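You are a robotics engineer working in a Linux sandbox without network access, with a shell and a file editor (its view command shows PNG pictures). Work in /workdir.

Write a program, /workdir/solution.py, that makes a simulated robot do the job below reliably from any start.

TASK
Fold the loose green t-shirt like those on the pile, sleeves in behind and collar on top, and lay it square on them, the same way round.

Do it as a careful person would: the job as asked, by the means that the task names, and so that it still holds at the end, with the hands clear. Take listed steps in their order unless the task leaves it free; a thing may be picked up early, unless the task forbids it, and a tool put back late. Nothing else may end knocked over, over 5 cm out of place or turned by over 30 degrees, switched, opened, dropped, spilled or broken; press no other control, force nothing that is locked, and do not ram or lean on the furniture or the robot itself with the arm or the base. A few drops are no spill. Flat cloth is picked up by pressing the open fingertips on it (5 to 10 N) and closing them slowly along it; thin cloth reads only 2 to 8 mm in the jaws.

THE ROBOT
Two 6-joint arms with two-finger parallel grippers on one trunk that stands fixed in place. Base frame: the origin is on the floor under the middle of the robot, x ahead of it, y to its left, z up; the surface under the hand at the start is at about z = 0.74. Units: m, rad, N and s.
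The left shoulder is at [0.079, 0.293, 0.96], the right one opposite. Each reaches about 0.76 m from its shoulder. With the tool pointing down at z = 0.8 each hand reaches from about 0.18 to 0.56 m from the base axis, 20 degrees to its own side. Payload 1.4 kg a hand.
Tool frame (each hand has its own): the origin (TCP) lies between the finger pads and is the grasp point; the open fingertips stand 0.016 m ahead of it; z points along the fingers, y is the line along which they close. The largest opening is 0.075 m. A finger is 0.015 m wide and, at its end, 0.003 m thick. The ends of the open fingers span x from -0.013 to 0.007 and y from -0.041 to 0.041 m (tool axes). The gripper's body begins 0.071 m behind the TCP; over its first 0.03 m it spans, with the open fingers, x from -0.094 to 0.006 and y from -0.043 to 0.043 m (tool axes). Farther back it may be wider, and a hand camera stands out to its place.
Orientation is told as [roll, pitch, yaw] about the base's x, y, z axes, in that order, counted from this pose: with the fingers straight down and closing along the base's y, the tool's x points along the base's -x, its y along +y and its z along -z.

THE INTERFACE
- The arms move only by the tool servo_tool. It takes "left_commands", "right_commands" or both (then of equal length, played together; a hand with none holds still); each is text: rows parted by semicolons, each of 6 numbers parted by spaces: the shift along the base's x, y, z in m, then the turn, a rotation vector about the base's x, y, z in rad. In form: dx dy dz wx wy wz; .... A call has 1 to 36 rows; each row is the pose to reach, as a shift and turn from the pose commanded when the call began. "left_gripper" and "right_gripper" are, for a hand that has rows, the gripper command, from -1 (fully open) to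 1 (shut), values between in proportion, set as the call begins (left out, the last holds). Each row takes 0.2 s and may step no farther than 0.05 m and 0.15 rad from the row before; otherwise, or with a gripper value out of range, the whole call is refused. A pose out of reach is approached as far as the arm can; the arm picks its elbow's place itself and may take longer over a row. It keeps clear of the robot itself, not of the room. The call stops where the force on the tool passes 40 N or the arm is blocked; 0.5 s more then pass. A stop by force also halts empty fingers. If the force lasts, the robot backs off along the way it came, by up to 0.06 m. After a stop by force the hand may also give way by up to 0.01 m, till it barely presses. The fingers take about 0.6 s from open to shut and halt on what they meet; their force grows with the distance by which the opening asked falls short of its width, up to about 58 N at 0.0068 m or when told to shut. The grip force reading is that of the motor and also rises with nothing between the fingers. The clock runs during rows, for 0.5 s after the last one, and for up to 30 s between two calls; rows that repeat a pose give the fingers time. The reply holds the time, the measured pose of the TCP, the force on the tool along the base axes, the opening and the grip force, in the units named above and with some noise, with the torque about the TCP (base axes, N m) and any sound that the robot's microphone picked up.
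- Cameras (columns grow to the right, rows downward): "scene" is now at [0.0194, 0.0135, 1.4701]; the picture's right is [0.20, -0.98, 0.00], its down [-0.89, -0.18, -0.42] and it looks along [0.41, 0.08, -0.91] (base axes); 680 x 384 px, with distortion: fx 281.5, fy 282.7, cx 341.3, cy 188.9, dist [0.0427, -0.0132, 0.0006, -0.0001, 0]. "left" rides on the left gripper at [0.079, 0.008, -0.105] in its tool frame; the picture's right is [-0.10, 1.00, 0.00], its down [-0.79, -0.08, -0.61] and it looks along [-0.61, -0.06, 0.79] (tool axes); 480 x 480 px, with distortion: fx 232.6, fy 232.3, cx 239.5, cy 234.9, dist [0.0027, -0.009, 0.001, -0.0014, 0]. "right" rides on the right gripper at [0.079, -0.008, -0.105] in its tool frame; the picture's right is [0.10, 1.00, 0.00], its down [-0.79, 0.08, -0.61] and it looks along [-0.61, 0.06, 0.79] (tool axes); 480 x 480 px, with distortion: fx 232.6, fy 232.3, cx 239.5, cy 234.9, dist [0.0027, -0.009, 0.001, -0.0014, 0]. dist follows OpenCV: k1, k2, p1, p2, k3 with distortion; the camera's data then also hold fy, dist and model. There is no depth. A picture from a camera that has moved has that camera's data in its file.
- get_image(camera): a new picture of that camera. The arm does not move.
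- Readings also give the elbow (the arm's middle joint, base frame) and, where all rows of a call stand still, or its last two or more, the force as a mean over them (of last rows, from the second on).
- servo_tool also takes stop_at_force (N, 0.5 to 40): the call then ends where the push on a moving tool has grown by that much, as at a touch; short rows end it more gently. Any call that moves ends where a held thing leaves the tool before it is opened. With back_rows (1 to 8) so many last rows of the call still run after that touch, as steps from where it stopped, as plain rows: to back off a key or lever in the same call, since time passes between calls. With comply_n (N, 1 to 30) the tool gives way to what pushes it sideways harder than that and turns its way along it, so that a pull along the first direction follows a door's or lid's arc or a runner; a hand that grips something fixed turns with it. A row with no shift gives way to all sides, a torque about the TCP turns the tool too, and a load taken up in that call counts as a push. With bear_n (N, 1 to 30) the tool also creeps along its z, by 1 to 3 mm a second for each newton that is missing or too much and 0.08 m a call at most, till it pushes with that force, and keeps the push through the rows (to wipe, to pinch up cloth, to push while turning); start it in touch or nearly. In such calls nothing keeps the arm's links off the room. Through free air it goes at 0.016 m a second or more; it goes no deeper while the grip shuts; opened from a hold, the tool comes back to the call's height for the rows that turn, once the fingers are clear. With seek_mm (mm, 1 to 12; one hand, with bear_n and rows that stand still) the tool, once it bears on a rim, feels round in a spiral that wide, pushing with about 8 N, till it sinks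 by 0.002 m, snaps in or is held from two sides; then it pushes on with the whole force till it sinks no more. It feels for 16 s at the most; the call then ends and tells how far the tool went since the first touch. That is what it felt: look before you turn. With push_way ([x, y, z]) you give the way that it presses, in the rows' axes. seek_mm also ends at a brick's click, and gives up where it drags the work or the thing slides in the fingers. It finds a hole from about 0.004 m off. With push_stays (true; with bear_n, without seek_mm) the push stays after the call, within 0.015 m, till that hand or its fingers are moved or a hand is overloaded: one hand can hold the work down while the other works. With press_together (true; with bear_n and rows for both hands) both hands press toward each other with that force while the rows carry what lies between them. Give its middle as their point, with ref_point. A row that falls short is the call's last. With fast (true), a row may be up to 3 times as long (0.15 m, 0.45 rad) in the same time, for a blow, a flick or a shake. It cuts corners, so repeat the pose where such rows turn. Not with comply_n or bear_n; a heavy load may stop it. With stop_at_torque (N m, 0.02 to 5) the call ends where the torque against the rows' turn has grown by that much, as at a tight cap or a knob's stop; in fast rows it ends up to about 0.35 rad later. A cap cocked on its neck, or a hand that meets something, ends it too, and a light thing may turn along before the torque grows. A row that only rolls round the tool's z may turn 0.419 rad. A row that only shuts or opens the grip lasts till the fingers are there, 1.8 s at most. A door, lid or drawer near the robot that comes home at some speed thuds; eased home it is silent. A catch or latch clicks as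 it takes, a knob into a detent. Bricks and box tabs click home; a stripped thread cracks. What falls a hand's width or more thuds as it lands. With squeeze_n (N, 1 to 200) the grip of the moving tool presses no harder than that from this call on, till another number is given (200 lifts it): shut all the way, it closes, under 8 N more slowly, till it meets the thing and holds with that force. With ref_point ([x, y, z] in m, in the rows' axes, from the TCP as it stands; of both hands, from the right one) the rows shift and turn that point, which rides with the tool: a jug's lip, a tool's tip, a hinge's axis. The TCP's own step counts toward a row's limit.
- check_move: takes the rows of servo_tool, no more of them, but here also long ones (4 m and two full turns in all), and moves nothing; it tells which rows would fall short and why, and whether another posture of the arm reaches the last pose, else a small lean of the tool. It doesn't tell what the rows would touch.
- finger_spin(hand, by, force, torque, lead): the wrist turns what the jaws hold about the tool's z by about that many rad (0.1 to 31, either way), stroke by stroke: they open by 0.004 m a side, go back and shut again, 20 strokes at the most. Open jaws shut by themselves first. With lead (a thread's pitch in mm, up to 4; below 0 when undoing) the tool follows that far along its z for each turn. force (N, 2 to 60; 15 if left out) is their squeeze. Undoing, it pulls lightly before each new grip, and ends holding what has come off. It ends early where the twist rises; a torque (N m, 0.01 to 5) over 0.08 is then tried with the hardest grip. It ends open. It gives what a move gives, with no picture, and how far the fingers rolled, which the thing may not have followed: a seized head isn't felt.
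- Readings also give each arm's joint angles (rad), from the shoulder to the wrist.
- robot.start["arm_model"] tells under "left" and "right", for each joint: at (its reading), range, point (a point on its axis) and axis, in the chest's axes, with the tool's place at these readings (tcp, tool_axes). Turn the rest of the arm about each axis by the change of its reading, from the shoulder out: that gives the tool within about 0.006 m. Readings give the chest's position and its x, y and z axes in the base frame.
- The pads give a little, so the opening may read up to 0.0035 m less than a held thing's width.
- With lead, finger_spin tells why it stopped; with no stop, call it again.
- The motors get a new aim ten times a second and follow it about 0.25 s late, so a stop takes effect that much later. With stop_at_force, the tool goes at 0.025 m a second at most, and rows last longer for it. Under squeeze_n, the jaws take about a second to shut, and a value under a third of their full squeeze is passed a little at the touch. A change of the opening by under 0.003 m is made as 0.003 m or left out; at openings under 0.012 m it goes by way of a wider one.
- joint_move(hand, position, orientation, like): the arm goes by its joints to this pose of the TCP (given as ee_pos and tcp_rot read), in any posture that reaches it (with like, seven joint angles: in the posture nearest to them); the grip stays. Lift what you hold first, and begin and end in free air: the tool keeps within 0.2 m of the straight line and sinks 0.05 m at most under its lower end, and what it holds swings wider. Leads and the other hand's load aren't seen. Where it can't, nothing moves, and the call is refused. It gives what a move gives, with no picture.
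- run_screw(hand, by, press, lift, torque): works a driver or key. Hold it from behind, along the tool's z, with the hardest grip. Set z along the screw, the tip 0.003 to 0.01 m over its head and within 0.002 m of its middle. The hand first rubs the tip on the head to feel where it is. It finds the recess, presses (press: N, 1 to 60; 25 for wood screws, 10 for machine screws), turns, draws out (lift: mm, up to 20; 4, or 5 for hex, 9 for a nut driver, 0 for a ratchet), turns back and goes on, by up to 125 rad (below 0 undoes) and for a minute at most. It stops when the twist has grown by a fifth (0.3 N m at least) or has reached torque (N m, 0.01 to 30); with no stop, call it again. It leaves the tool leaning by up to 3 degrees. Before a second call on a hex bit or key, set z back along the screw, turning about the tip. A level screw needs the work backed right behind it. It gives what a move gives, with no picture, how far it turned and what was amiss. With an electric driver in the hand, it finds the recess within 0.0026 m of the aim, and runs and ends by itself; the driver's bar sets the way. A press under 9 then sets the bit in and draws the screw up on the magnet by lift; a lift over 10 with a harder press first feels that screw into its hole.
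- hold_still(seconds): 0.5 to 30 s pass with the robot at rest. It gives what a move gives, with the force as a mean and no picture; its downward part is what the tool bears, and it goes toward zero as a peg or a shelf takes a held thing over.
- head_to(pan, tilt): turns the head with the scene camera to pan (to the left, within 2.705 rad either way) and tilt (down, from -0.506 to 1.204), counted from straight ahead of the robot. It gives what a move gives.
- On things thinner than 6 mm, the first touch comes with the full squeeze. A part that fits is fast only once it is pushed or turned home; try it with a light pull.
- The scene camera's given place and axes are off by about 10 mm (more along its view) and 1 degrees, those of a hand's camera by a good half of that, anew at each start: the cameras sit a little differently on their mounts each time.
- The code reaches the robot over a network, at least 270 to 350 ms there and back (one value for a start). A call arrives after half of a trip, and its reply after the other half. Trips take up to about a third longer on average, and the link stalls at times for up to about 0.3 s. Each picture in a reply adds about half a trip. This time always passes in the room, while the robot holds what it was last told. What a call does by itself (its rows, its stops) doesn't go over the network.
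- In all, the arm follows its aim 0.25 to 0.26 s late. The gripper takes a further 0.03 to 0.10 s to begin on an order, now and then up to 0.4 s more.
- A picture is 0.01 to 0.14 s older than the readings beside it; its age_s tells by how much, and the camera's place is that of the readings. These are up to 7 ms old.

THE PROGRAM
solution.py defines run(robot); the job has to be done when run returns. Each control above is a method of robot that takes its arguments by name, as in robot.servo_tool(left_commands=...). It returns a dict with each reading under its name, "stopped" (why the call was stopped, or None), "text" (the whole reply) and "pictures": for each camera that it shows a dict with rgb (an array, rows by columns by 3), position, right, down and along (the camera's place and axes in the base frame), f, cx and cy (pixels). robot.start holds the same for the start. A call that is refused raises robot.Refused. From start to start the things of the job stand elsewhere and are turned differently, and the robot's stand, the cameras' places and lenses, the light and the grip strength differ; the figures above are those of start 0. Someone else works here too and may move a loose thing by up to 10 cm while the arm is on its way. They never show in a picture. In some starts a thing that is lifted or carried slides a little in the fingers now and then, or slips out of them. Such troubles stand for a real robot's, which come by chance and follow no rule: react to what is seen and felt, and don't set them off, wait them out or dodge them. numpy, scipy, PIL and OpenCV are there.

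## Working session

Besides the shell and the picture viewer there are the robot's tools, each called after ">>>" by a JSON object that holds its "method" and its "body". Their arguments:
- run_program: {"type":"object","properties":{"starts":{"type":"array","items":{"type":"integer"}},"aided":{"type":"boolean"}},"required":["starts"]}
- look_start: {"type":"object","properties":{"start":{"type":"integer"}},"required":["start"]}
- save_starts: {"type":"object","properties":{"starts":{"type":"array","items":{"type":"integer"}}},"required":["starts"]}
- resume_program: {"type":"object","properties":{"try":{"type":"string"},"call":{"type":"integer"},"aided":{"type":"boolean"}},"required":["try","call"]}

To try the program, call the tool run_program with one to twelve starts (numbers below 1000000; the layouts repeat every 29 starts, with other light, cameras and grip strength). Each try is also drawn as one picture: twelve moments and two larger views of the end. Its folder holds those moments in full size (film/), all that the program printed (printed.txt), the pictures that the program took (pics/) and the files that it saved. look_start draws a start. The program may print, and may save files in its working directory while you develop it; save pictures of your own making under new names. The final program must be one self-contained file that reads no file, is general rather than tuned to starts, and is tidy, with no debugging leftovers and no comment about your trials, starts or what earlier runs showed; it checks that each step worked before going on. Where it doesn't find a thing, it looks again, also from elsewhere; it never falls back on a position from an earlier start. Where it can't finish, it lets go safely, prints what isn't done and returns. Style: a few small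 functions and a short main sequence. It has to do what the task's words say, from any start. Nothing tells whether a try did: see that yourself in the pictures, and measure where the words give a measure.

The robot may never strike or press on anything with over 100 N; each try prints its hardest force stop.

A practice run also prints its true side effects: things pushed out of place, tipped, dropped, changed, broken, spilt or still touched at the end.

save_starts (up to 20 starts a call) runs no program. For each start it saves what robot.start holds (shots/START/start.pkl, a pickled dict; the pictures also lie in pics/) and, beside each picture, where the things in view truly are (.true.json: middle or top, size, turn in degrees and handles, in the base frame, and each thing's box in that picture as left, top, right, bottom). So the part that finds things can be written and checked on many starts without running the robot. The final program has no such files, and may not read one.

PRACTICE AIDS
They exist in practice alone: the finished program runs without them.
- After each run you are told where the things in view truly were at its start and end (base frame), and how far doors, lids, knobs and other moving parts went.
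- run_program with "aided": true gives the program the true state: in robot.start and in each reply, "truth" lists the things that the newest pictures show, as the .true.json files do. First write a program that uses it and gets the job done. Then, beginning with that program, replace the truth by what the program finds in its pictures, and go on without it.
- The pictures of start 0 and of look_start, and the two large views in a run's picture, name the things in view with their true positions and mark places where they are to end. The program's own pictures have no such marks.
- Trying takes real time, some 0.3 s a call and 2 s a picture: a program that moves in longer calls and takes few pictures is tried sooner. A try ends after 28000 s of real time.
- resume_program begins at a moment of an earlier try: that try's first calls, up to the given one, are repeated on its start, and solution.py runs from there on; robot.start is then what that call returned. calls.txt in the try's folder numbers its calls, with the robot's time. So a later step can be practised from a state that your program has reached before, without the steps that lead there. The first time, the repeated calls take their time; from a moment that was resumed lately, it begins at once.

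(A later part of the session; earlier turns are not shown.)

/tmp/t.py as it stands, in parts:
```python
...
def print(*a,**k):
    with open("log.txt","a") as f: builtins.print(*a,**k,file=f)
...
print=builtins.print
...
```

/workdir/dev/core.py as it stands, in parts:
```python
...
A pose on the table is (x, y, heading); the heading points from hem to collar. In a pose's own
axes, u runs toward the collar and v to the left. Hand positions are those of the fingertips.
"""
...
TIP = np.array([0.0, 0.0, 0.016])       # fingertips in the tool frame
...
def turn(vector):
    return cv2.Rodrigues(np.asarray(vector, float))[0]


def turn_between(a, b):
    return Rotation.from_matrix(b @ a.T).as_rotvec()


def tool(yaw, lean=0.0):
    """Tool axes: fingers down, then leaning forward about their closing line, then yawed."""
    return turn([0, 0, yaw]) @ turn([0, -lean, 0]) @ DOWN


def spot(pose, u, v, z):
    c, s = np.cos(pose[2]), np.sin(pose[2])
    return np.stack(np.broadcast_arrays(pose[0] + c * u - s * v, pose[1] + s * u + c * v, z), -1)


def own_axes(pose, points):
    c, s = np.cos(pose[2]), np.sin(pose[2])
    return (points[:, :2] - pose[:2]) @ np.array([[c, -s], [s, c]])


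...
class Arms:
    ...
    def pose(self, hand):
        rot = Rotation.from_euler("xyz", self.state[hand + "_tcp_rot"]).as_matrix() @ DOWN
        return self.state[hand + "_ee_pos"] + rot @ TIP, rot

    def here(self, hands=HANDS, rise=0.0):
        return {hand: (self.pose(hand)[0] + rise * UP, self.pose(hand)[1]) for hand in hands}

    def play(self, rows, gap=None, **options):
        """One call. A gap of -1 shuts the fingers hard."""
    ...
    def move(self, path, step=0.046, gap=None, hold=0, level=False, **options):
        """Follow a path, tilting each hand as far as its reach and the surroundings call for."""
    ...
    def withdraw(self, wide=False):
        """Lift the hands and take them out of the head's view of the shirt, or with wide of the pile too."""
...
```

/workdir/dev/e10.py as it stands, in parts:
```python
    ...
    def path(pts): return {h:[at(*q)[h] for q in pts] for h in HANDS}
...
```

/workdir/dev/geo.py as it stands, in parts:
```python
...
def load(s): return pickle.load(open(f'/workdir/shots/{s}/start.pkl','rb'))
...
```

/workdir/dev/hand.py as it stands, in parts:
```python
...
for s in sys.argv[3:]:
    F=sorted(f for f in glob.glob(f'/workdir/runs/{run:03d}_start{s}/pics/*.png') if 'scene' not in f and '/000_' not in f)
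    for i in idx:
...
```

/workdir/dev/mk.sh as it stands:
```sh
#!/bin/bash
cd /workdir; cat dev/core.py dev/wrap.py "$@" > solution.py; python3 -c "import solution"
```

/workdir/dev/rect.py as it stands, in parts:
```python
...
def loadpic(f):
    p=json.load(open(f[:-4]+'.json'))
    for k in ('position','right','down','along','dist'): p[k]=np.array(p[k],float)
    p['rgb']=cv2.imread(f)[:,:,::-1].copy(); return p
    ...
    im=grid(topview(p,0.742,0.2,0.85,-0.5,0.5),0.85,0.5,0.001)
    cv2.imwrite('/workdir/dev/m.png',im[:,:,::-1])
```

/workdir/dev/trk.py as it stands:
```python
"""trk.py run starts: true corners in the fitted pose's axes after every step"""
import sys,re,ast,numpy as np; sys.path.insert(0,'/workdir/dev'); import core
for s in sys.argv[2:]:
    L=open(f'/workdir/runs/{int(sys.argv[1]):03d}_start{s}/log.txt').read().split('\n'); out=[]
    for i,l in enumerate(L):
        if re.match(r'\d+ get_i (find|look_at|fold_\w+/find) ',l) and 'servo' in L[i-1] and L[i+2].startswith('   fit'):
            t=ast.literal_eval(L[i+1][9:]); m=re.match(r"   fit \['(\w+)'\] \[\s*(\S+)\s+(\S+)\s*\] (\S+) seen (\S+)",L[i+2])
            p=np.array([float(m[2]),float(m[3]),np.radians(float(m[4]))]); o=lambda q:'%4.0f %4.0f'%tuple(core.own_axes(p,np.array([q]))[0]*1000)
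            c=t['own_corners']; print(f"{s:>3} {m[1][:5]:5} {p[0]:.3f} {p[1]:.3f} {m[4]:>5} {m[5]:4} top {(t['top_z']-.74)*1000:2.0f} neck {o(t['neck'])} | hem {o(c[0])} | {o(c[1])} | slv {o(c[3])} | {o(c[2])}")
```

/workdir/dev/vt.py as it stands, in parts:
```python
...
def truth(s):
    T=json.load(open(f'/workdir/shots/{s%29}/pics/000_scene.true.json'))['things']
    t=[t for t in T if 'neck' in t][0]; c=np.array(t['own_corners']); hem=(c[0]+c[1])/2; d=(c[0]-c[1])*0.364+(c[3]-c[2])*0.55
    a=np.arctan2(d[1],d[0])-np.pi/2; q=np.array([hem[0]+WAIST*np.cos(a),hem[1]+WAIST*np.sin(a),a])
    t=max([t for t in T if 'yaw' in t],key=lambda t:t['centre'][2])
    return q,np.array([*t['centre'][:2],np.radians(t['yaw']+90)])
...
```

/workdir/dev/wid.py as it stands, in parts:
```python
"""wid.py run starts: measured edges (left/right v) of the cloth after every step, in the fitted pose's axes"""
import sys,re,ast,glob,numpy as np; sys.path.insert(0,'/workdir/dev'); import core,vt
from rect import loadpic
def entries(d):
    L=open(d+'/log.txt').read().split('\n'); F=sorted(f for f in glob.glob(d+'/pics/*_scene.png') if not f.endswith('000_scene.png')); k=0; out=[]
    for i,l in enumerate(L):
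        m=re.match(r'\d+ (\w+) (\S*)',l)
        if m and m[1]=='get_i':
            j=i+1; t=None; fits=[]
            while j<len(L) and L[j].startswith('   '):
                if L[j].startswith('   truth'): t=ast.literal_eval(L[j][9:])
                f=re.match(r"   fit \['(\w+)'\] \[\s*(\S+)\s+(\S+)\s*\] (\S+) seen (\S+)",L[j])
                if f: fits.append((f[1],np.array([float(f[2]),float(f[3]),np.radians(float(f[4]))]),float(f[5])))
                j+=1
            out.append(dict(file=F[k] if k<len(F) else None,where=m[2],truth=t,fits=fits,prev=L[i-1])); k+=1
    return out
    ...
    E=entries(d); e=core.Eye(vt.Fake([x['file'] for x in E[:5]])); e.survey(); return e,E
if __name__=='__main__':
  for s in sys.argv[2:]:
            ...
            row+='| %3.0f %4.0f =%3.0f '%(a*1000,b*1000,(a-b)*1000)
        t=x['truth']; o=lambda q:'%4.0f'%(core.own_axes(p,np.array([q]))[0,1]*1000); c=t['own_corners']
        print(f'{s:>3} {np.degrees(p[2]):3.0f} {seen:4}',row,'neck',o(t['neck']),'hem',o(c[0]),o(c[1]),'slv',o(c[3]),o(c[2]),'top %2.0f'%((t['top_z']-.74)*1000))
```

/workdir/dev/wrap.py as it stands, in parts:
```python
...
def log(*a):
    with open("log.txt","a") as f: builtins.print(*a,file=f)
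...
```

```bash
cd /workdir/dev; cat > fin.py <<'EOF'
"""fin.py run starts... : the end state in the pile's axes: head view, top view with the pile's outline (red), side view"""
import sys,glob,re,ast; sys.path.insert(0,'/workdir/dev')
from rect import *
import core,vt
def pileview(f,pile,z,res=0.001,half=0.17):
    p=loadpic(f); n=int(2*half/res); g=half-(np.arange(n)+.5)*res; U,V=np.meshgrid(g,g,indexing='ij')
    P=core.spot(pile,U,V,z).reshape(-1,3); A=np.array([p['right'],p['down'],p['along']]); C=(P-p['position'])@A.T; C[:,2]=np.maximum(C[:,2],1e-3)
    K=np.array([[p['f'],0,p['cx']],[0,p['fy'],p['cy']],[0,0,1]]); px=cv2.projectPoints(C,np.zeros(3),np.zeros(3),K,np.array(p['dist'],float))[0].reshape(n,n,2).astype(np.float32)
    return cv2.remap(p['rgb'],px[...,0],px[...,1],cv2.INTER_CUBIC)
G=lambda im:(255*(im/255.)**0.65).astype(np.uint8)
def mask(im):
    r=cv2.GaussianBlur(im.astype(np.float32),(0,0),1); L=r.sum(2); r=r/np.median(r[L>np.percentile(L,85)],0)+0.02
    m=((r[...,0]<0.85*r[...,1])&(r[...,2]<0.97*r[...,1])).astype(np.uint8); m=cv2.morphologyEx(m,cv2.MORPH_OPEN,np.ones((5,5),np.uint8))
    return max(cv2.findContours(m,cv2.RETR_EXTERNAL,cv2.CHAIN_APPROX_NONE)[0],key=cv2.contourArea)
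def last_truth(d):
    t=[l for l in open(d+'/log.txt') if l.startswith('   truth')]
    return ast.literal_eval(t[-1][9:])
if __name__=='__main__':
  run=int(sys.argv[1]); tiles=[]
  for s in sys.argv[2:]:
    d=f'/workdir/runs/{run:03d}_start{s}'; q,pile=vt.truth(int(s)); t=last_truth(d)
    o=lambda p:np.r_[core.own_axes(pile,np.array([p]))[0],p[2]-0.781]*1000
    f=lambda p:'(%4.0f %4.0f %3.0f)'%tuple(o(p))
    print(f'{s:>3} c',f(t['centre']),'top',round((t['top_z']-.781)*1000),'neck',f(t['neck']),'hem',f(t['own_corners'][0]),f(t['own_corners'][1]),'slv',f(t['own_corners'][3]),f(t['own_corners'][2]),t['lies_open'])
    H=[h for h in sorted(glob.glob(d+'/pics/*_right.png')) if not h.endswith('000_right.png')]; S=sorted(glob.glob(d+'/pics/*_scene.png'))[-1]
    ims=[G(pileview(S,pile,0.79,0.34/320))]
    if len(H)>=3:
        c=mask(pileview(H[0],pile,0.768,0.34/320,0.25)); x,y,w,h=cv2.boundingRect(c); mid=np.array([x+w/2,y+h/2])
        sh=(235-mid)*0.34/320; pl=np.r_[core.spot(pile,sh[1],sh[0],0)[:2],pile[2]]
        c=mask(pileview(H[0],pl,0.768,0.34/320)); a=G(pileview(H[-2],pl,0.79,0.34/320)); cv2.polylines(a,[c],True,(255,0,0),1)
        ims+=[a,cv2.resize(G(loadpic(H[-1])['rgb'][:400,40:440]),(320,320),interpolation=cv2.INTER_AREA)]
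    else: ims+=[ims[0]*0]*2
    ims=[cv2.resize(i,(320,320)) for i in ims]
    cv2.putText(ims[0],s,(5,315),0,0.6,(255,0,0),2); tiles.append(np.hstack(ims))
  if len(tiles)%2: tiles.append(tiles[0]*0)
  cv2.imwrite('/workdir/dev/m.png',np.vstack([np.hstack(tiles[i:i+2]) for i in range(0,len(tiles),2)])[:,:,::-1])
EOF
S="2 5 0 12 7 1 3 4 6 8 9 10"; python3 wid.py 22 $S 2>&1 | grep -v Warn; python3 fin.py 22 $S; for s in 0 6 9 10; do echo == $s; grep -v truth ../runs/022_start$s/log.txt | tail -6 | cut -c1-300; done
```

```text
  2  80 0.84 |  93  -94 =187 |  93  -88 =181 |  88  -83 =171 |  91  -83 =174 |  98  -89 =187  neck    1 hem   28  -33 slv  -53   40 top 29
  2  81 0.85 |  98  -99 =197 |  94  -89 =183 |  88  -85 =172 |  93  -84 =177 |  97  -91 =188  neck   -0 hem   30  -35 slv  -55   39 top 28
  2  29 0.73 |  96  -60 =155 |  96  -93 =189 |  94  -72 =167 |  94  -75 =170 |  98  -85 =182  neck    2 hem   31  -47 slv  -47   43 top 27
  5  84 0.71 |  89  -90 =179 |  93  -85 =178 |  95  -80 =175 |  93  -82 =176 |  98  -83 =181  neck   13 hem   14  -28 slv  -54   54 top 31
  5  29  0.6 |  94 -101 =195 |  96  -77 =173 |  97  -72 =169 |  97  -73 =170 | 100  -77 =177  neck   16 hem   19  -46 slv  -48   58 top 30
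  0  82 0.96 |  94  -97 =191 |  95  -94 =189 |  95  -94 =189 |  97  -97 =195 |  99 -100 =199  neck   13 hem   42    0 slv  -45   46 top 25
  0  27 0.96 |  87  -93 =179 |  93  -90 =182 |  95  -90 =184 |  96  -94 =190 |  96  -99 =196  neck    6 hem   32   -0 slv  -44   43 top 21
 12  85 0.99 |  99 -102 =201 |  99  -99 =198 |  98  -99 =197 |  99 -101 =200 | 102  -98 =200  neck    7 hem   33  -19 slv  -31   42 top 25
 12  86  0.9 |  95  -55 =150 | 101 -100 =200 |  99 -101 =200 | 101 -101 =202 | 104 -103 =207  neck    4 hem   33  -21 slv  -32   41 top 21
 12  30 0.98 |  97 -101 =197 |  96  -93 =189 |  95  -95 =190 |  98  -98 =196 | 100 -102 =202  neck    5 hem   34  -18 slv  -28   40 top 23
  7  86  1.0 |  96  -98 =194 |  98  -99 =197 |  98  -94 =192 |  95  -99 =194 |  99  -97 =196  neck    5 hem   29  -24 slv  -50   42 top 26
  7  30  1.0 |  94  -96 =191 |  95  -92 =187 |  95  -89 =184 |  94  -95 =189 |  95  -99 =194  neck    1 hem   28  -25 slv  -48   47 top 23
  1  88 0.99 |  93 -103 =196 |  97  -95 =192 |  98  -97 =195 |  99 -100 =199 | 101 -104 =206  neck   10 hem   39  -20 slv  -42   37 top 22
  1  28  1.0 |  90  -98 =188 |  93  -91 =184 |  96  -91 =187 |  97  -95 =192 |  98 -105 =203  neck    7 hem   29  -18 slv  -41   35 top 22
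  3  83  1.0 |  96  -99 =195 |  97  -96 =194 |  95  -96 =191 |  94  -93 =187 |  96  -96 =192  neck   -4 hem   43  -31 slv  -36   40 top 24
  3  84  1.0 |  98 -100 =199 |  99  -97 =196 |  95  -96 =191 |  94  -94 =188 |  98  -98 =197  neck   -7 hem   45  -32 slv  -38   38 top 24
  3  28 0.98 |  96 -106 =202 |  96  -93 =189 |  94  -89 =184 |  91  -91 =183 |  93  -98 =191  neck   -7 hem   38  -34 slv  -36   37 top 24
  4  84  1.0 | 101 -100 =201 | 102 -101 =203 |  99 -100 =199 |  99 -102 =202 | 104 -100 =204  neck    8 hem   61  -32 slv  -52   50 top 27
  4  85  1.0 | 103  -99 =202 | 104 -103 =207 |  99 -102 =201 | 100 -102 =202 | 104 -103 =206  neck    6 hem   65  -31 slv  -54   49 top 24
  4  29  1.0 |  99 -102 =201 | 100  -99 =199 |  97  -98 =195 |  99 -100 =199 | 102 -101 =202  neck    3 hem   54  -37 slv  -56   46 top 19
  6  71 0.96 |  94  -93 =187 |  92  -90 =182 |  91  -90 =180 |  91  -91 =182 |  95  -95 =190  neck   13 hem   42    4 slv  -58   41 top 24
  6  27 0.96 |  93  -89 =182 |  92  -88 =180 |  92  -85 =177 |  91  -87 =178 |  92  -93 =185  neck   11 hem   40    1 slv  -51   40 top 24
  8  87 0.99 |  96  -97 =193 |  97  -97 =193 |  97  -95 =192 |  97  -96 =193 | 100 -102 =202  neck   11 hem   33  -29 slv  -36   44 top 25
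  8  29 0.99 |  92  -95 =187 |  95  -92 =187 |  95  -90 =185 |  95  -93 =189 |  97 -101 =198  neck    6 hem   25  -32 slv  -39   39 top 22
  9  78 0.62 |  90  -96 =186 |  94  -86 =181 |  95  -77 =172 |  95  -76 =171 | 100  -75 =175  neck   -3 hem    8  -36 slv  -41   41 top 31
  9  28 0.61 |  52  -73 =125 |  95  -85 =180 |  98  -68 =166 |  97  -70 =167 |  99  -72 =171  neck   -4 hem    7  -39 slv  -39   42 top 31
  9  28  0.6 |  90 -157 =247 |  95  -84 =179 |  98  -68 =166 |  98  -70 =168 | 101  -69 =170  neck   -3 hem    6  -41 slv  -37   43 top 31
  9  28 0.61 |  90 -156 =246 |  95  -84 =179 |  98  -68 =166 |  98  -70 =168 | 101  -69 =170  neck   -3 hem    6  -41 slv  -37   43 top 31
  9  28 0.61 |  90 -157 =247 |  95  -84 =179 |  98  -68 =166 |  98  -70 =168 | 101  -70 =170  neck   -3 hem    6  -40 slv  -38   43 top 31
 10  86 0.95 |  89  -98 =187 |  96  -93 =189 |  96  -96 =192 |  96  -96 =192 |  97 -100 =197  neck   10 hem   31   -3 slv  -20   26 top 29
 10  29 0.95 |  90  -91 =180 |  93  -88 =181 |  93  -89 =182 |  92  -90 =182 |  93  -95 =188  neck    6 hem   31   -3 slv  -19   21 top 28
  2 c ( -10    1  17) top 54 neck ( 106  -14   4) hem (  63   32  16) (  62 -114   3) slv (  22    7  12) (  67  -16   1) 0.28
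  5 c (   0   13  16) top 44 neck ( 112   30   3) hem (  94   77   2) (  51 -105  -2) slv (  75   28  11) (  76  -31   1) 0.28
  0 c ( -12  -18  12) top 39 neck ( 102   -4   9) hem (  99   10  10) (  80  -96   3) slv (  28   -1   5) (  75  -12  17) 0.28
 12 c ( -10   -2  13) top 36 neck ( 108    8   5) hem (  98   38   7) (  68  -59  14) slv (  27   -9  13) (  59   30  26) 0.29
  7 c (  -7  -11  14) top 38 neck ( 113  -19   2) hem (  89   35   5) (  65  -88   2) slv (  37  -24  13) (  71    5  13) 0.28
  1 c ( -10  -10  14) top 37 neck ( 105  -12   2) hem (  75   24  11) (  77  -63   8) slv (  35   -8  20) (  55  -30   7) 0.29
  3 c ( -19   -6  14) top 42 neck (  99  -27   2) hem (  76   45  12) (  87  -73   6) slv (  36    7  14) (  50    6  20) 0.28
  4 c ( -17   15  11) top 43 neck ( 107   17   5) hem (  82   75   6) (  68 -121  -2) slv (  27   24   6) (  64   12   7) 0.31
  6 c (  92  -14 150) top 286 neck ( 108  -11  31) hem (  88   27  14) (  71 -110  55) slv (  87  -39 107) (  96  -23  57) 0.1
  8 c (  -2  -14  14) top 40 neck ( 112  -17   2) hem (  90   26   9) (  96 -106  -7) slv (  53  -20  13) (  73  -68  10) 0.28
  9 c ( 116  366 -33) top -10 neck ( 295  469 -39) hem ( -92  231 -39) ( -77  185 -39) slv ( 248  397 -40) ( 199  461 -36) 0.47
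 10 c (  98  -14 148) top 279 neck ( 119   -6  35) hem ( 101   34   2) (  96  -73  45) slv (  90   -8 105) ( 109  -33  62) 0.1
== 0
62 servo inspect t=155.1  | r n8 [ 0.283 -0.365  0.994] e[ 0 -2  1] w[ 0  0 -1] F[-0.2, 0.5, -0.6] gap 0.0747
63 get_iH inspect/snap t=None 
64 servo inspect t=162.2  | r n29 [ 0.293 -0.605  0.86 ] e[1 3 0] w[0 0 0] F[1.6, -2.1, -1.2] gap 0.0747
65 get_iH inspect/snap t=None 
66 servo withdraw t=167.6  | l n20 [0.27  0.551 0.921] e[0 1 1] w[0 0 1] F[-0.6, 0.2, -0.6] gap 0.0263 | r n20 [ 0.25  -0.623  0.95 ] e[ 0 -3  0] w[0 1 0] F[2.1, -3.3, 0.9] gap 0.0747
67 get_i  t=None 
== 6
56 get_i fold_onto_pile t=None 
57 servo fold_onto_pile t=142.0  | l n22 [ 0.256 -0.401  0.817] e[ 8 -5 14] w[-2  0  1] F[1.4, 0.5, 2.4] gap 0.0064 | r n22 [ 0.306 -0.489  0.814] e[ 2  4 11] w[ 1  0 -1] F[-2.7, 6.4, 2.0] gap 0.0064
      >> left hand out of reach, approached as far as the arm can: row 20 (row 20: the arm would meet the robot's body; short by 0.007 m and 0.017 rad)
58 servo fold_onto_pile t=143.3  | l n1 [ 0.254 -0.399  0.812] e[-2  2 -5] w[ 1  0 -1] F[-0.1, 2.2, 2.9] gap 0.0265 | r n1 [ 0.313 -0.505  0.804] e[  7 -15  -9] w[-4 -2  0] F[-0.9, 1.8, 0.5] gap 0.0265
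59 servo withdraw t=144.4  | l n27 [ 0.253 -0.398  0.812] e[ -23 -936 -116] w[-13 -71 -93] F[2.8, -6.7, 1.8] gap 0.0265 | r n27 [ 0.314 -0.504  0.812] e[  66  111 -139] w[ 16  11 -14] F[3.1, -1.4, -1.5] gap 0.0265
      >> left hand out of reach, approached as far as the arm can: row 1 (row 1: the arm would meet the robot's body; short by 0.008 m and 0.0 rad)
== 9
   fit ['STRIP'] [0.4588 0.0445] 27.6 seen 0.61
56 servo fold_onto_pile/hover t=133.0  | l n20 [0.435 0.09  0.774] e[-1  1 -1] w[0 0 1] F[-0.3, 0.3, 1.8] gap 0.0647 | r n20 [ 0.484 -0.     0.776] e[ 2 -1  1] w[0 0 0] F[0.2, -0.3, 1.4] gap 0.0646
57 get_i fold_onto_pile/hover/moved t=None 
58 servo fold_onto_pile/hover/withdraw t=138.4  | l n20 [0.273 0.549 0.921] e[ 3 -1  1] w[ 0  0 -1] F[-0.6, -2.2, -1.1] gap 0.0647 | r n20 [ 0.278 -0.328  0.898] e[-2  2 -2] w[0 0 0] F[1.7, 0.0, 0.6] gap 0.0646
59 get_i fold_onto_pile/hover/find t=None 
   fit ['STRIP'] [0.4588 0.0445] 27.7 seen 0.61
== 10
53 servo fold_onto_pile t=128.2  | l n12 [0.411 0.12  1.031] e[-7  4 -9] w[1 1 0] F[-1.9, 1.2, -1.3] gap 0.007 | r n12 [ 0.482 -0.01   1.025] e[ -1  -6 -15] w[-3  0  0] F[1.7, 2.7, 0.1] gap 0.0052
54 get_i fold_onto_pile t=None 
55 servo fold_onto_pile t=132.8  | l n16 [ 0.488 -0.222  1.033] e[-3  2  2] w[0 0 0] F[-5.1, 2.3, -1.1] gap 0.007 | r n16 [ 0.503 -0.355  1.035] e[-1  4  4] w[1 0 1] F[1.9, 1.7, 1.1] gap 0.0052
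56 get_i fold_onto_pile t=None 
57 servo fold_onto_pile t=136.9  | l n36 [ 0.481 -0.227  0.98 ] e[156  18 148] w[-23  -8   2] F[-3.1, 2.2, -1.5] gap 0.007 | r n36 [ 0.501 -0.361  0.977] e[159  34 144] w[-73 -18   9] F[0.7, 2.0, 0.2] gap 0.0052
      >> right hand out of reach, approached as far as the arm can: row 13 (row 13: the arm would meet the other arm; short by 0.002 m and 0.07 rad)
```

View /workdir/dev/m.png

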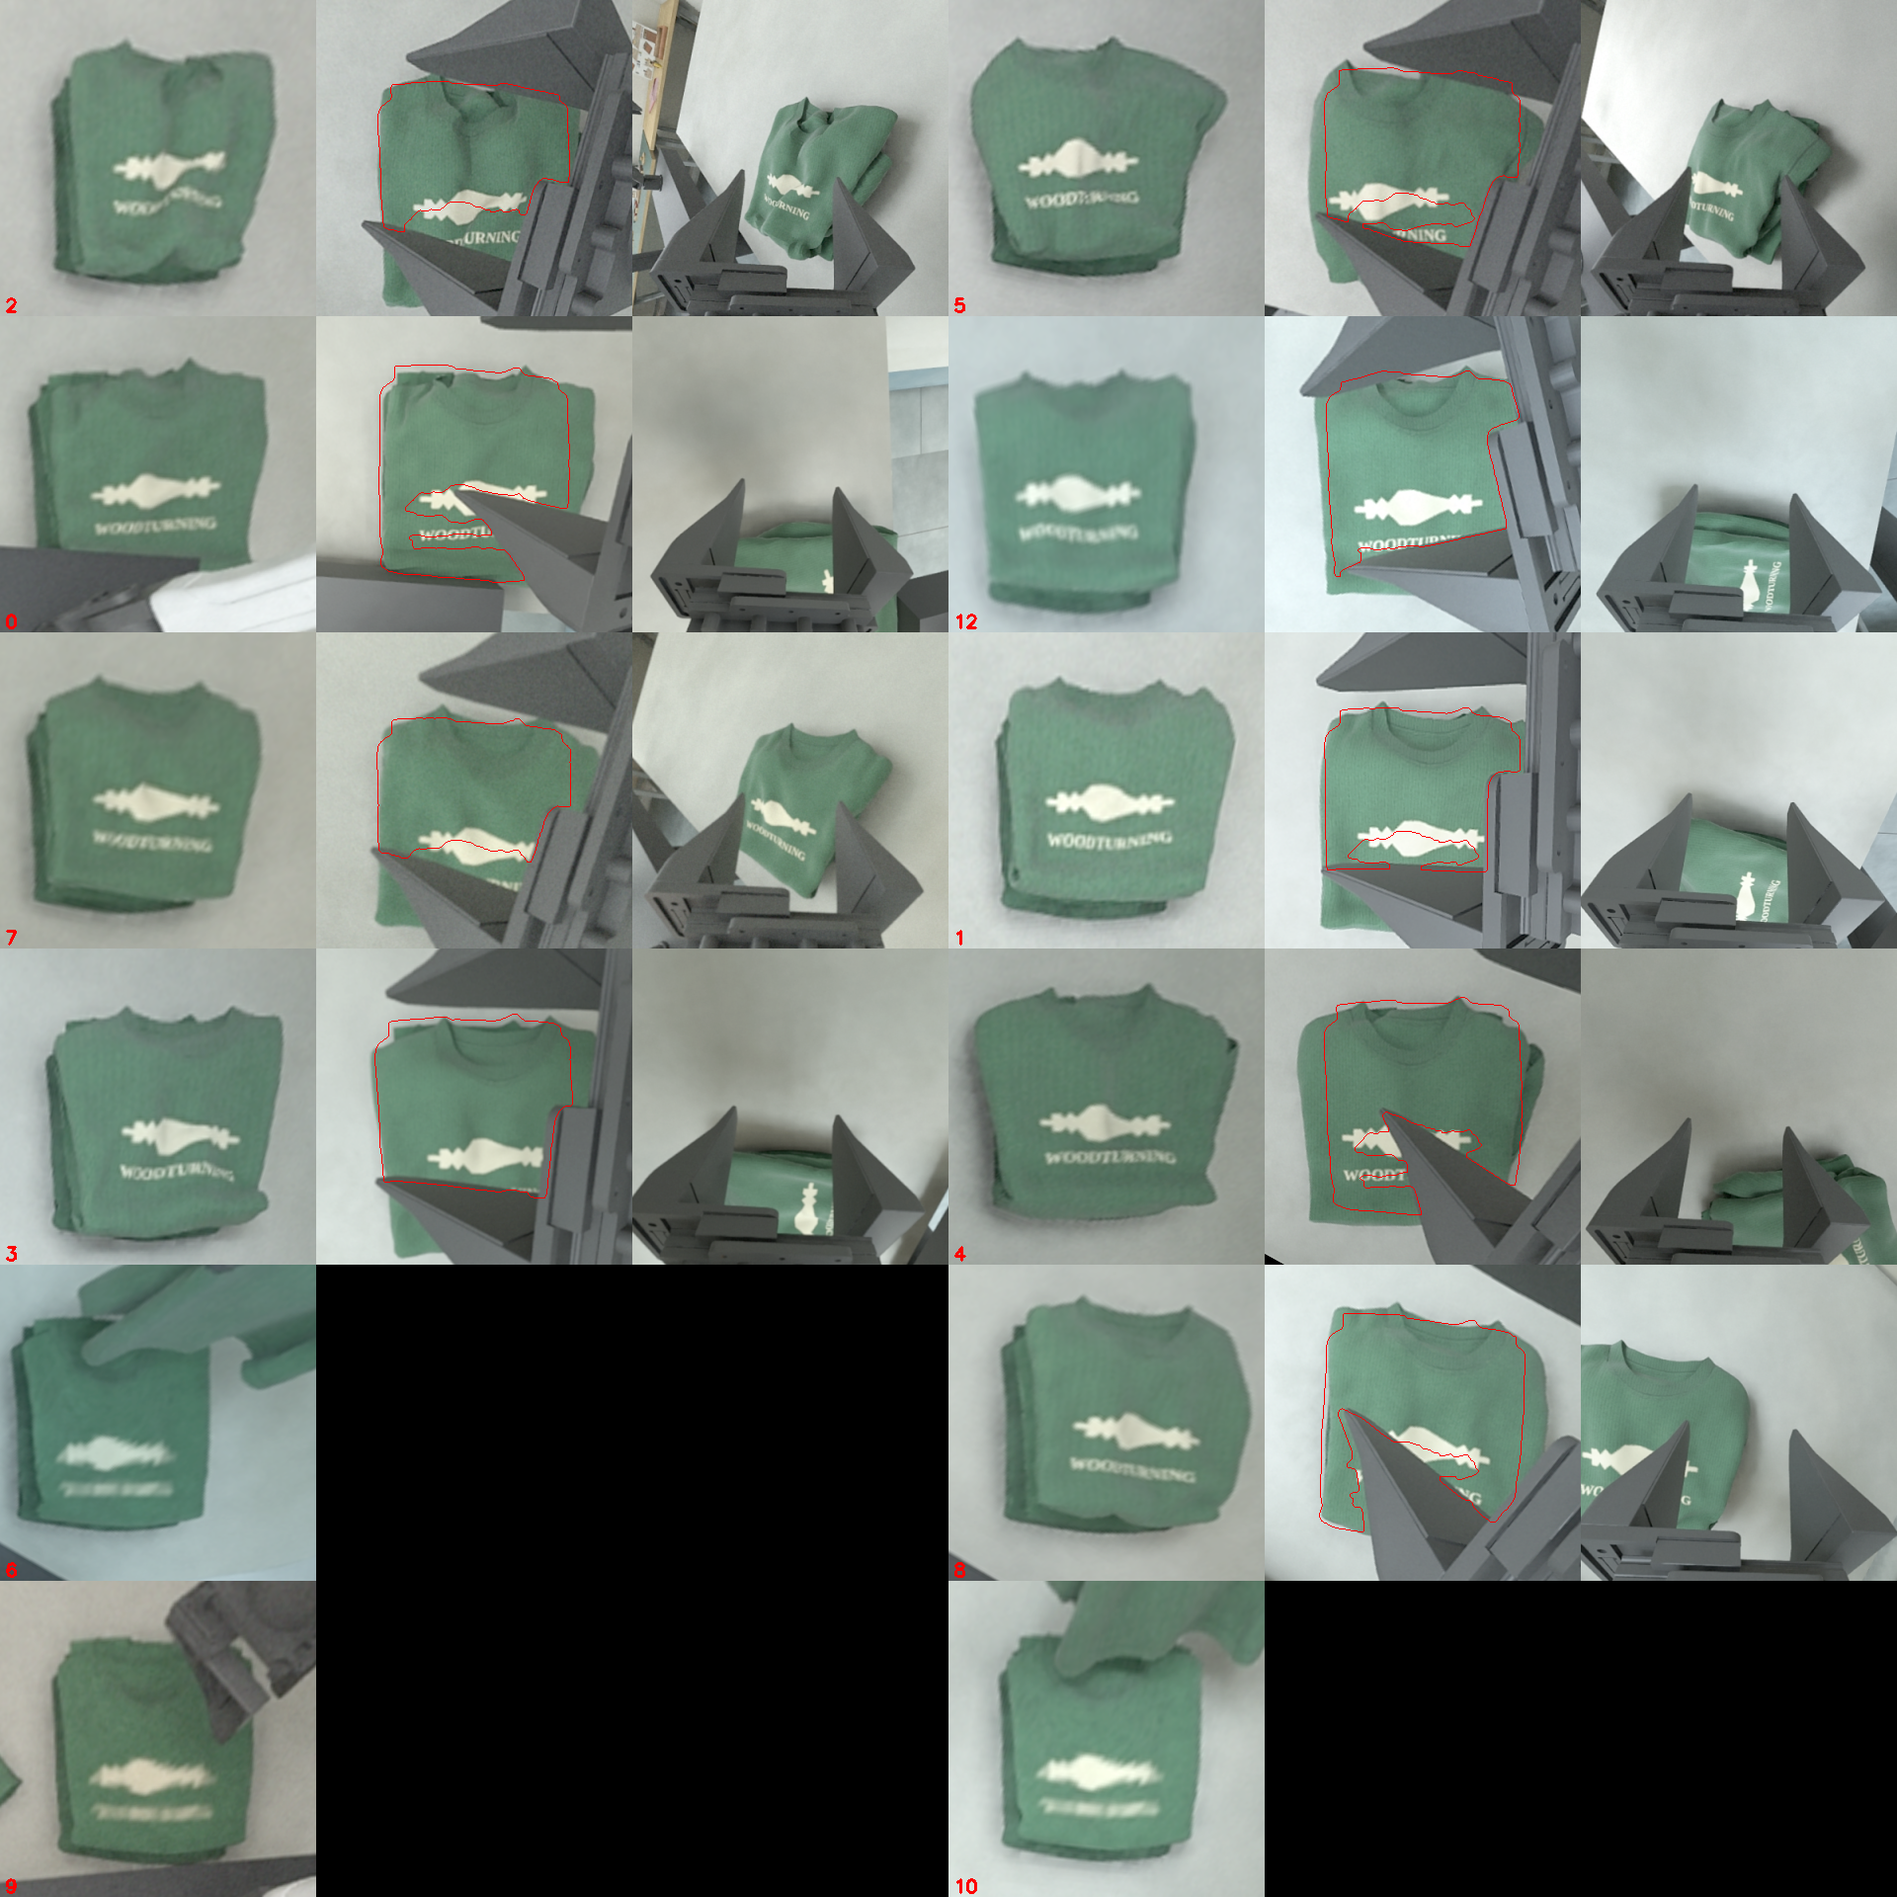

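```bash
cd /workdir/dev; S="2 5 0 12 7 1 3 4 6 8 9 10"; for s in $S; do echo -n "$s: "; grep -E "servo (fold_side|fold_onto_pile)/pinch t" ../runs/022_start$s/log.txt | sed -E 's/.*\| l n1 \[[^]]* ([0-9.]+) *\] e.*gap ([0-9.]+) \| r n1 \[[^]]* ([0-9.]+) *\] e.*gap ([0-9.]+)/z \1 \3 gap \2 \4 |/' | tr '\n' ' '; echo; done; python3 trk.py 22 2 5 9 12 7 | grep -v FLAT; python3 seq.py 22 2 5 9 12 7 10
```

```text
2: z 0.739 0.742 gap 0.0041 0.005 | z 0.739 0.743 gap 0.0038 0.0052 | z 0.737 0.747 gap 0.0061 0.0049 | 
5: z 0.743 0.739 gap 0.0068 0.004 | z 0.743 0.74 gap 0.006 0.0052 | z 0.748 0.746 gap 0.004 0.0028 | 
0: z 0.739 0.741 gap 0.0044 0.003 | z 0.739 0.74 gap 0.0044 0.0037 | z 0.746 0.745 gap 0.0056 0.0059 | 
12: z 0.741 0.741 gap 0.0062 0.0062 | z 0.741 0.742 gap 0.0044 0.0042 | z 0.749 0.747 gap 0.0082 0.0083 | 
7: z 0.741 0.741 gap 0.0067 0.0059 | z 0.741 0.741 gap 0.005 0.0061 | z 0.754 0.748 gap 0.0072 0.0081 | 
1: z 0.742 0.742 gap 0.0048 0.0063 | z 0.741 0.741 gap 0.0044 0.003 | z 0.746 0.745 gap 0.0078 0.0074 | 
3: z 0.74 0.743 gap 0.0038 0.0052 | z 0.74 0.742 gap 0.0047 0.0059 | z 0.739 0.746 gap 0.0066 0.0084 | 
4: z 0.738 0.742 gap 0.0036 0.0065 | z 0.737 0.741 gap 0.0061 0.0063 | z 0.742 0.746 gap 0.008 0.0082 | 
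6: z 0.74 0.744 gap 0.006 0.0046 | z 0.74 0.742 gap 0.0039 0.0039 | z 0.749 0.741 gap 0.0067 0.0069 | 
8: z 0.742 0.74 gap 0.0064 0.0045 | z 0.741 0.741 gap 0.0042 0.0051 | z 0.753 0.746 gap 0.008 0.0077 | 
9: z 0.74 0.744 gap 0.0032 0.0061 | z 0.74 0.744 gap 0.0032 0.0035 | 
10: z 0.741 0.741 gap 0.0037 0.003 | z 0.742 0.739 gap 0.0037 0.003 | z 0.755 0.744 gap 0.007 0.0059 | 
  2 HALF_ 0.442 0.147  81.0 1.0  top 22 neck  238    4 | hem -239   28 | -244 -179 | slv  145  -50 |  139 -269
  2 STRIP 0.457 0.151  80.1 0.84 top 29 neck  230    1 | hem -242   28 | -247  -33 | slv  132  -53 |  137   40
  2 STRIP 0.457 0.152  80.6 0.85 top 28 neck  228   -0 | hem -244   30 | -246  -35 | slv  130  -55 |  136   39
  2 STRIP 0.450 0.041  28.6 0.73 top 27 neck  240    2 | hem -229   31 | -228  -47 | slv  143  -47 |  150   43
  5 HALF_ 0.417 0.133  85.4 0.94 top 23 neck  237    6 | hem -237   31 | -243 -181 | slv  145  -35 |  135 -266
  5 STRIP 0.438 0.137  84.0 0.71 top 31 neck  226   13 | hem -243   14 | -243  -28 | slv  131  -54 |  140   54
  5 STRIP 0.466 0.018  28.8 0.6  top 30 neck  226   16 | hem -246   19 | -236  -46 | slv  131  -48 |  140   58
  9 HALF_ 0.443 0.137  81.0 0.95 top 22 neck  235    2 | hem -233    2 | -244 -182 | slv  155  -38 |  138 -272
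  9 STRIP 0.470 0.147  78.2 0.62 top 31 neck  215   -3 | hem -239    8 | -254  -36 | slv  135  -41 |  127   41
  9 STRIP 0.442 0.036  28.0 0.61 top 31 neck  234   -4 | hem -221    7 | -233  -39 | slv  156  -39 |  149   42
 12 HALF_ 0.436 0.179  85.3 0.98 top 26 neck  231   12 | hem -247   45 | -242 -189 | slv  126  -38 |  146 -266
 12 STRIP 0.447 0.175  84.8 0.99 top 25 neck  230    7 | hem -243   33 | -235  -19 | slv  126  -31 |  162   42
 12 STRIP 0.447 0.168  85.7 0.9  top 21 neck  237    4 | hem -234   33 | -222  -21 | slv  132  -32 |  169   41
 12 STRIP 0.460 0.082  29.8 0.98 top 23 neck  234    5 | hem -240   34 | -230  -18 | slv  129  -28 |  166   40
  7 HALF_ 0.435 0.140  86.4 0.99 top 21 neck  232    6 | hem -246   35 | -243 -189 | slv  134  -51 |  145 -270
  7 STRIP 0.445 0.137  86.4 1.0  top 26 neck  233    5 | hem -241   29 | -234  -24 | slv  136  -50 |  163   42
  7 STRIP 0.459 0.030  30.2 1.0  top 23 neck  234    1 | hem -241   28 | -237  -25 | slv  133  -48 |  161   47
```

View /workdir/dev/m.png

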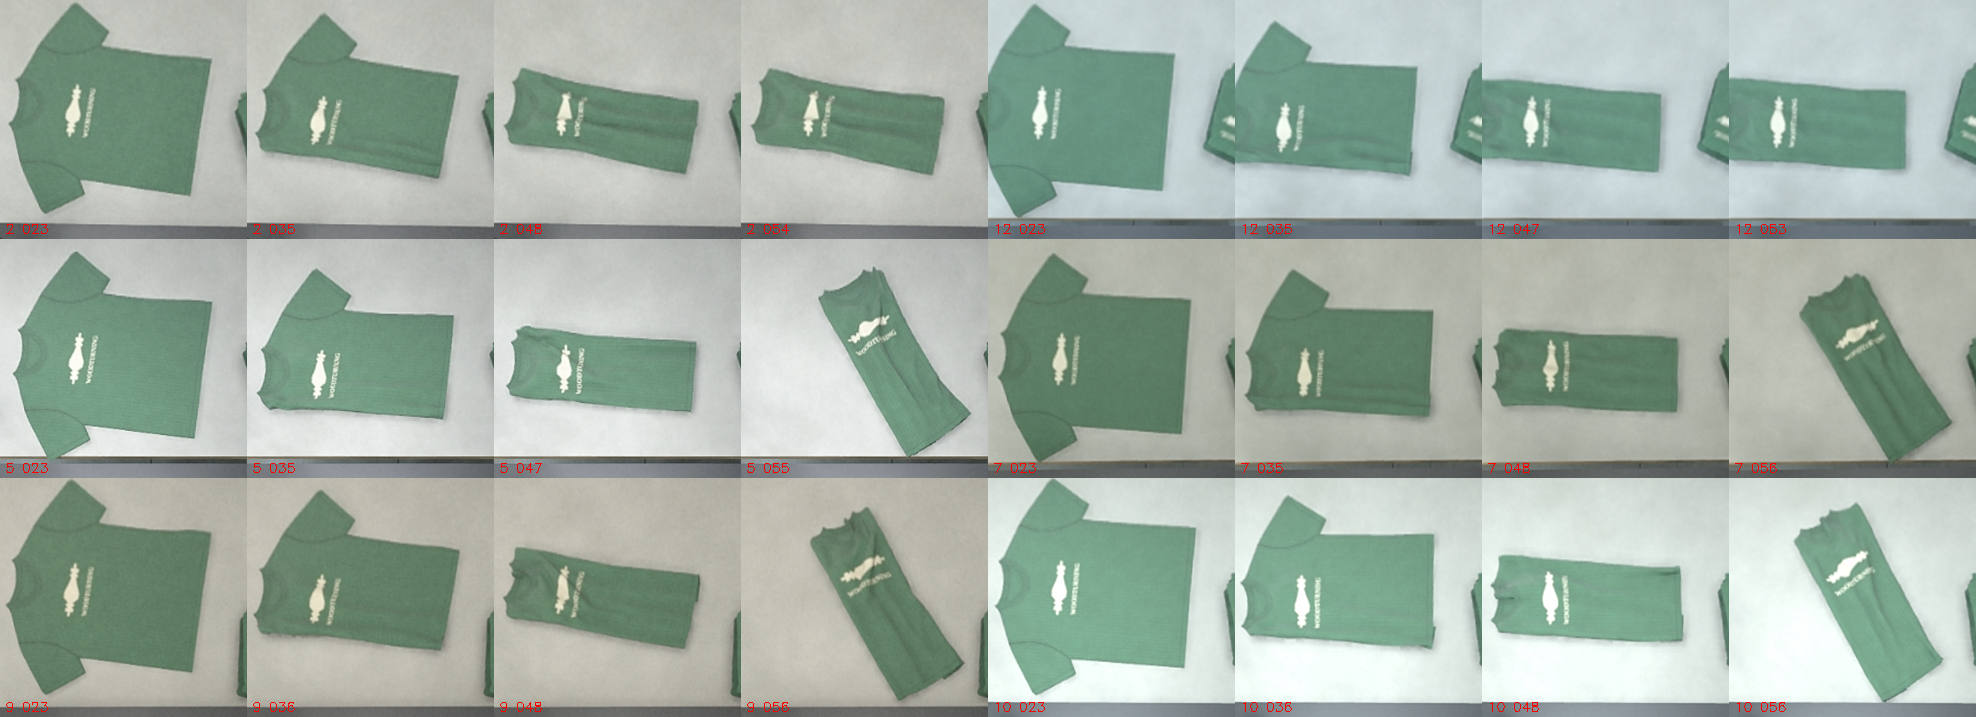

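```bash
cd /workdir/dev; grep -l check_move *.py; sed -n 1,40p e12.py; python3 - <<'EOF'
import pickle,numpy as np
s=pickle.load(open('/workdir/shots/0/start.pkl','rb'))
for j in s['arm_model']['left']['joints'] if 'joints' in s['arm_model']['left'] else s['arm_model']['left'].items(): print(j)
EOF
```

```text
e1.py
e12.py
e13.py
e4.py
import re
def probe(b,h,y,z,R):
    p0,R0=b.pose(h)
    poses=[(np.array([0.33,y,0.95]),R),(np.array([0.30,y,z]),R)]+[(np.array([x,y,z]),R) for x in np.arange(0.28,0.115,-0.01)]
    try: t=b.r.check_move(**{h+"_commands":b.rows(h,poses)})["text"]
    except b.r.Refused as e: t="REF "+str(e)
    return t.replace("\n"," | ")
def run(robot):
    b=Bot(robot); k=which(robot)
    b.move(PARK,step=0.048)
    for pan,tilt in ((0.7,1.15),(0,1.15),(-0.7,1.15),(-0.2,0.8)):
        robot.head_to(pan=pan,tilt=tilt); b.pic("scene")
    if k==13:
        for y in (-0.22,-0.33,-0.38):
            for az in (-70,-90,-105,-120):
                for l in (35,50,65):
                    print("L",y,az,l,probe(b,"left",y,0.80,rot(np.radians(az),np.radians(l))))
    if k==18:
        for y in (-0.38,-0.45,-0.52):
            for az in (-90,-60):
                for l in (0,-20):
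                    for t in (0,15,30):
                        print("R",y,az,l,t,probe(b,"right",y,0.80,turn([0,np.radians(t),0])@rot(np.radians(az),np.radians(l))))
('at', [0.33196, 0.30718, 0.0, 1.57743, 1.25402, 1.56434, 0.32742])
('range', [[-2.58309, 3.01942], [-1.53589, 2.05949], [0.0, 0.0], [0.03491, 3.05433], [-1.53589, 1.53589], [0.03491, 3.10669], [-2.05949, 2.05949]])
('point', [[0.06, 0.3, -0.0409], [0.0789, 0.2935, 0.0], [0.0789, 0.2935, 0.0], [0.1544, 0.2674, 0.2516], [0.3922, 0.1855, 0.2331], [0.4297, 0.1725, 0.1592], [0.3924, 0.1852, 0.1238]])
('axis', [[0.0, 0.0, -1.0], [0.3259, 0.9454, 0.0], [0.0, 0.0, 0.0], [0.3259, 0.9454, 0.0], [0.3259, 0.9454, 0.0], [0.9454, -0.3259, 0.0031], [-0.0008, 0.0071, 1.0]])
('slides', [False, False, False, False, False, False, False])
('tcp', [0.3485, 0.1844, -0.0072])
('tool_axes', [[-1.0, 0.0045, -0.0008], [0.0045, 1.0, -0.0071], [0.0008, -0.0071, -1.0]])
```

```bash
cd /workdir/dev; cat > x2.py <<'EOF'
def run(robot):
    import json
    arms=Arms(robot); arms.withdraw(wide=True)
    rng=np.random.default_rng(0); out=[]
    def probe(h,y,z,R,gap):
        tip,rot=arms.pose(h); xs=np.arange(0.34,0.115,-0.01)
        poses=[(np.array([0.36,y*0.5,0.97]),tool(-0.6,0.6) if h=='left' else tool(-0.5)),(np.array([0.36,y,0.93]),R)]+[(np.array([x,y,z]),R) for x in xs]
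        steps=[np.r_[p-r@TIP-(tip-rot@TIP),turn_between(rot,r)] for p,r in poses]
        try: t=robot.check_move(**{h+"_commands":";".join(" ".join(f"{x:.5f}" for x in s) for s in steps)})["text"]
        except robot.Refused as e: t="REF "+str(e)
        out.append(dict(h=h,y=y,z=z,R=R.tolist(),gap=gap,t=t))
    arms.play([arms.here()]*2,0.025)
    for k in range(260):
        head=rng.uniform(-0.5,0.6); R=turn([0,0,head])@turn([0,-rng.uniform(-0.5,0.7),0])@tool(-np.pi/2,rng.uniform(0.5,1.2))
        probe('left',rng.uniform(-0.46,-0.2),rng.choice([0.8,0.83,0.87]),R,0.025)
    arms.move([{'right':(np.array([0.3,-0.45,0.95]),tool(-0.5))}])
    for k in range(80):
        head=rng.uniform(-0.4,0.6); R=turn([0,0,head])@turn([0,-rng.uniform(-0.6,0.5),0])@tool(-np.pi/2,rng.uniform(-0.5,0))
        probe('right',rng.uniform(-0.55,-0.33),rng.choice([0.8,0.83]),R,0.025)
    json.dump(out,open('probe.json','w'))
EOF
./mk.sh dev/x2.py
```

```text
(no output)
```

>>> {"method": "run_program", "body": {"starts": [6], "aided": true}}

```text
start 6: the program ran to its end; ended at 151 s after 343 calls; force stops 0; side effects: none; picture: runs/023_start6/film.png
truly, at the start (base frame, m): green t-shirt middle [0.486, 0.037, 0.742], its own corners (two of the hem, then the upper outer ends) [[0.193, 0.158, 0.742], [0.272, -0.198, 0.743], [0.669, -0.203, 0.743], [0.55, 0.332, 0.743]], the middle of its top edge [0.704, 0.086, 0.742], 100% lying open; folded green t-shirt middle [0.365, -0.396, 0.771], turned -60.0 degrees; folded green t-shirt middle [0.357, -0.394, 0.75], turned -63.0 degrees
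truly, at the end (base frame, m): green t-shirt middle [0.486, 0.037, 0.742], its own corners (two of the hem, then the upper outer ends) [[0.193, 0.158, 0.742], [0.272, -0.198, 0.743], [0.669, -0.203, 0.743], [0.55, 0.332, 0.743]], the middle of its top edge [0.704, 0.086, 0.742], 100% lying open; folded green t-shirt middle [0.365, -0.396, 0.771], turned -60.0 degrees; folded green t-shirt middle [0.357, -0.394, 0.75], turned -63.0 degrees
```

```bash
cd /workdir/dev; python3 - <<'EOF'
import json
P=json.load(open('/workdir/runs/023_start6/probe.json'))
for p in P[:6]+P[-3:]: print(p['h'],round(p['y'],2),p['z'],p['t'][:700].replace('\n',' | '));print()
EOF
```

```text
left -0.46 0.8 left hand would fall short: row 1, 2, 3, 4, 5, 6, 7, 8, 9, 10, 11, 12, 13, 14, 15, 16, 17, 18, 19, 20, 21, 22, 23, 24, 25 (row 1: the arm can't take that pose from this posture; short by 0.05 m and 0.087 rad; no clear posture reaches the last pose from here)

left -0.32 0.87 left hand would fall short: row 13, 14, 15, 16, 17, 18, 19, 20, 21, 22, 23, 24, 25 (row 13: the arm would meet the robot's body; short by 0.004 m and 0.0 rad; no clear posture reaches the last pose from here)

left -0.24 0.83 left hand would fall short: row 2, 3, 4, 5, 15, 16, 17, 18, 19, 20, 21, 22, 23, 24, 25 (row 2: the arm can't take that pose from this posture; short by 0.058 m and 0.297 rad; no clear posture reaches the last pose from here)

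left -0.32 0.8 left hand would fall short: row 16, 17, 18, 19, 20, 21, 22, 23, 24, 25 (row 16: the arm would meet the robot's body; short by 0.006 m and 0.0 rad; no clear posture reaches the last pose from here)

left -0.43 0.8 left hand would fall short: row 1, 2, 3, 4, 5, 6, 7, 8, 9, 10, 11, 12, 13, 14, 15, 16, 17, 18, 19, 20, 21, 22, 23, 24, 25 (row 1: the arm can't take that pose from this posture; short by 0.035 m and 0.07 rad; no clear posture reaches the last pose from here)

left -0.2 0.87 every row is in reach

right -0.42 0.83 right hand would fall short: row 20, 21, 22, 23, 24, 25 (row 20: the arm would meet the robot's body; short by 0.011 m and 0.0 rad; no clear posture reaches the last pose from here)

right -0.33 0.83 right hand would fall short: row 2, 3, 20, 21, 22, 23, 24, 25 (row 2: joint 4 at its end (1 is at the shoulder); short by 0.105 m and 0.785 rad; no clear posture reaches the last pose from here)

right -0.5 0.83 right hand would fall short: row 2, 3, 4, 5 (row 2: joint 4 at its end (1 is at the shoulder); short by 0.157 m and 0.977 rad; another posture of the arm reaches the last pose)
```

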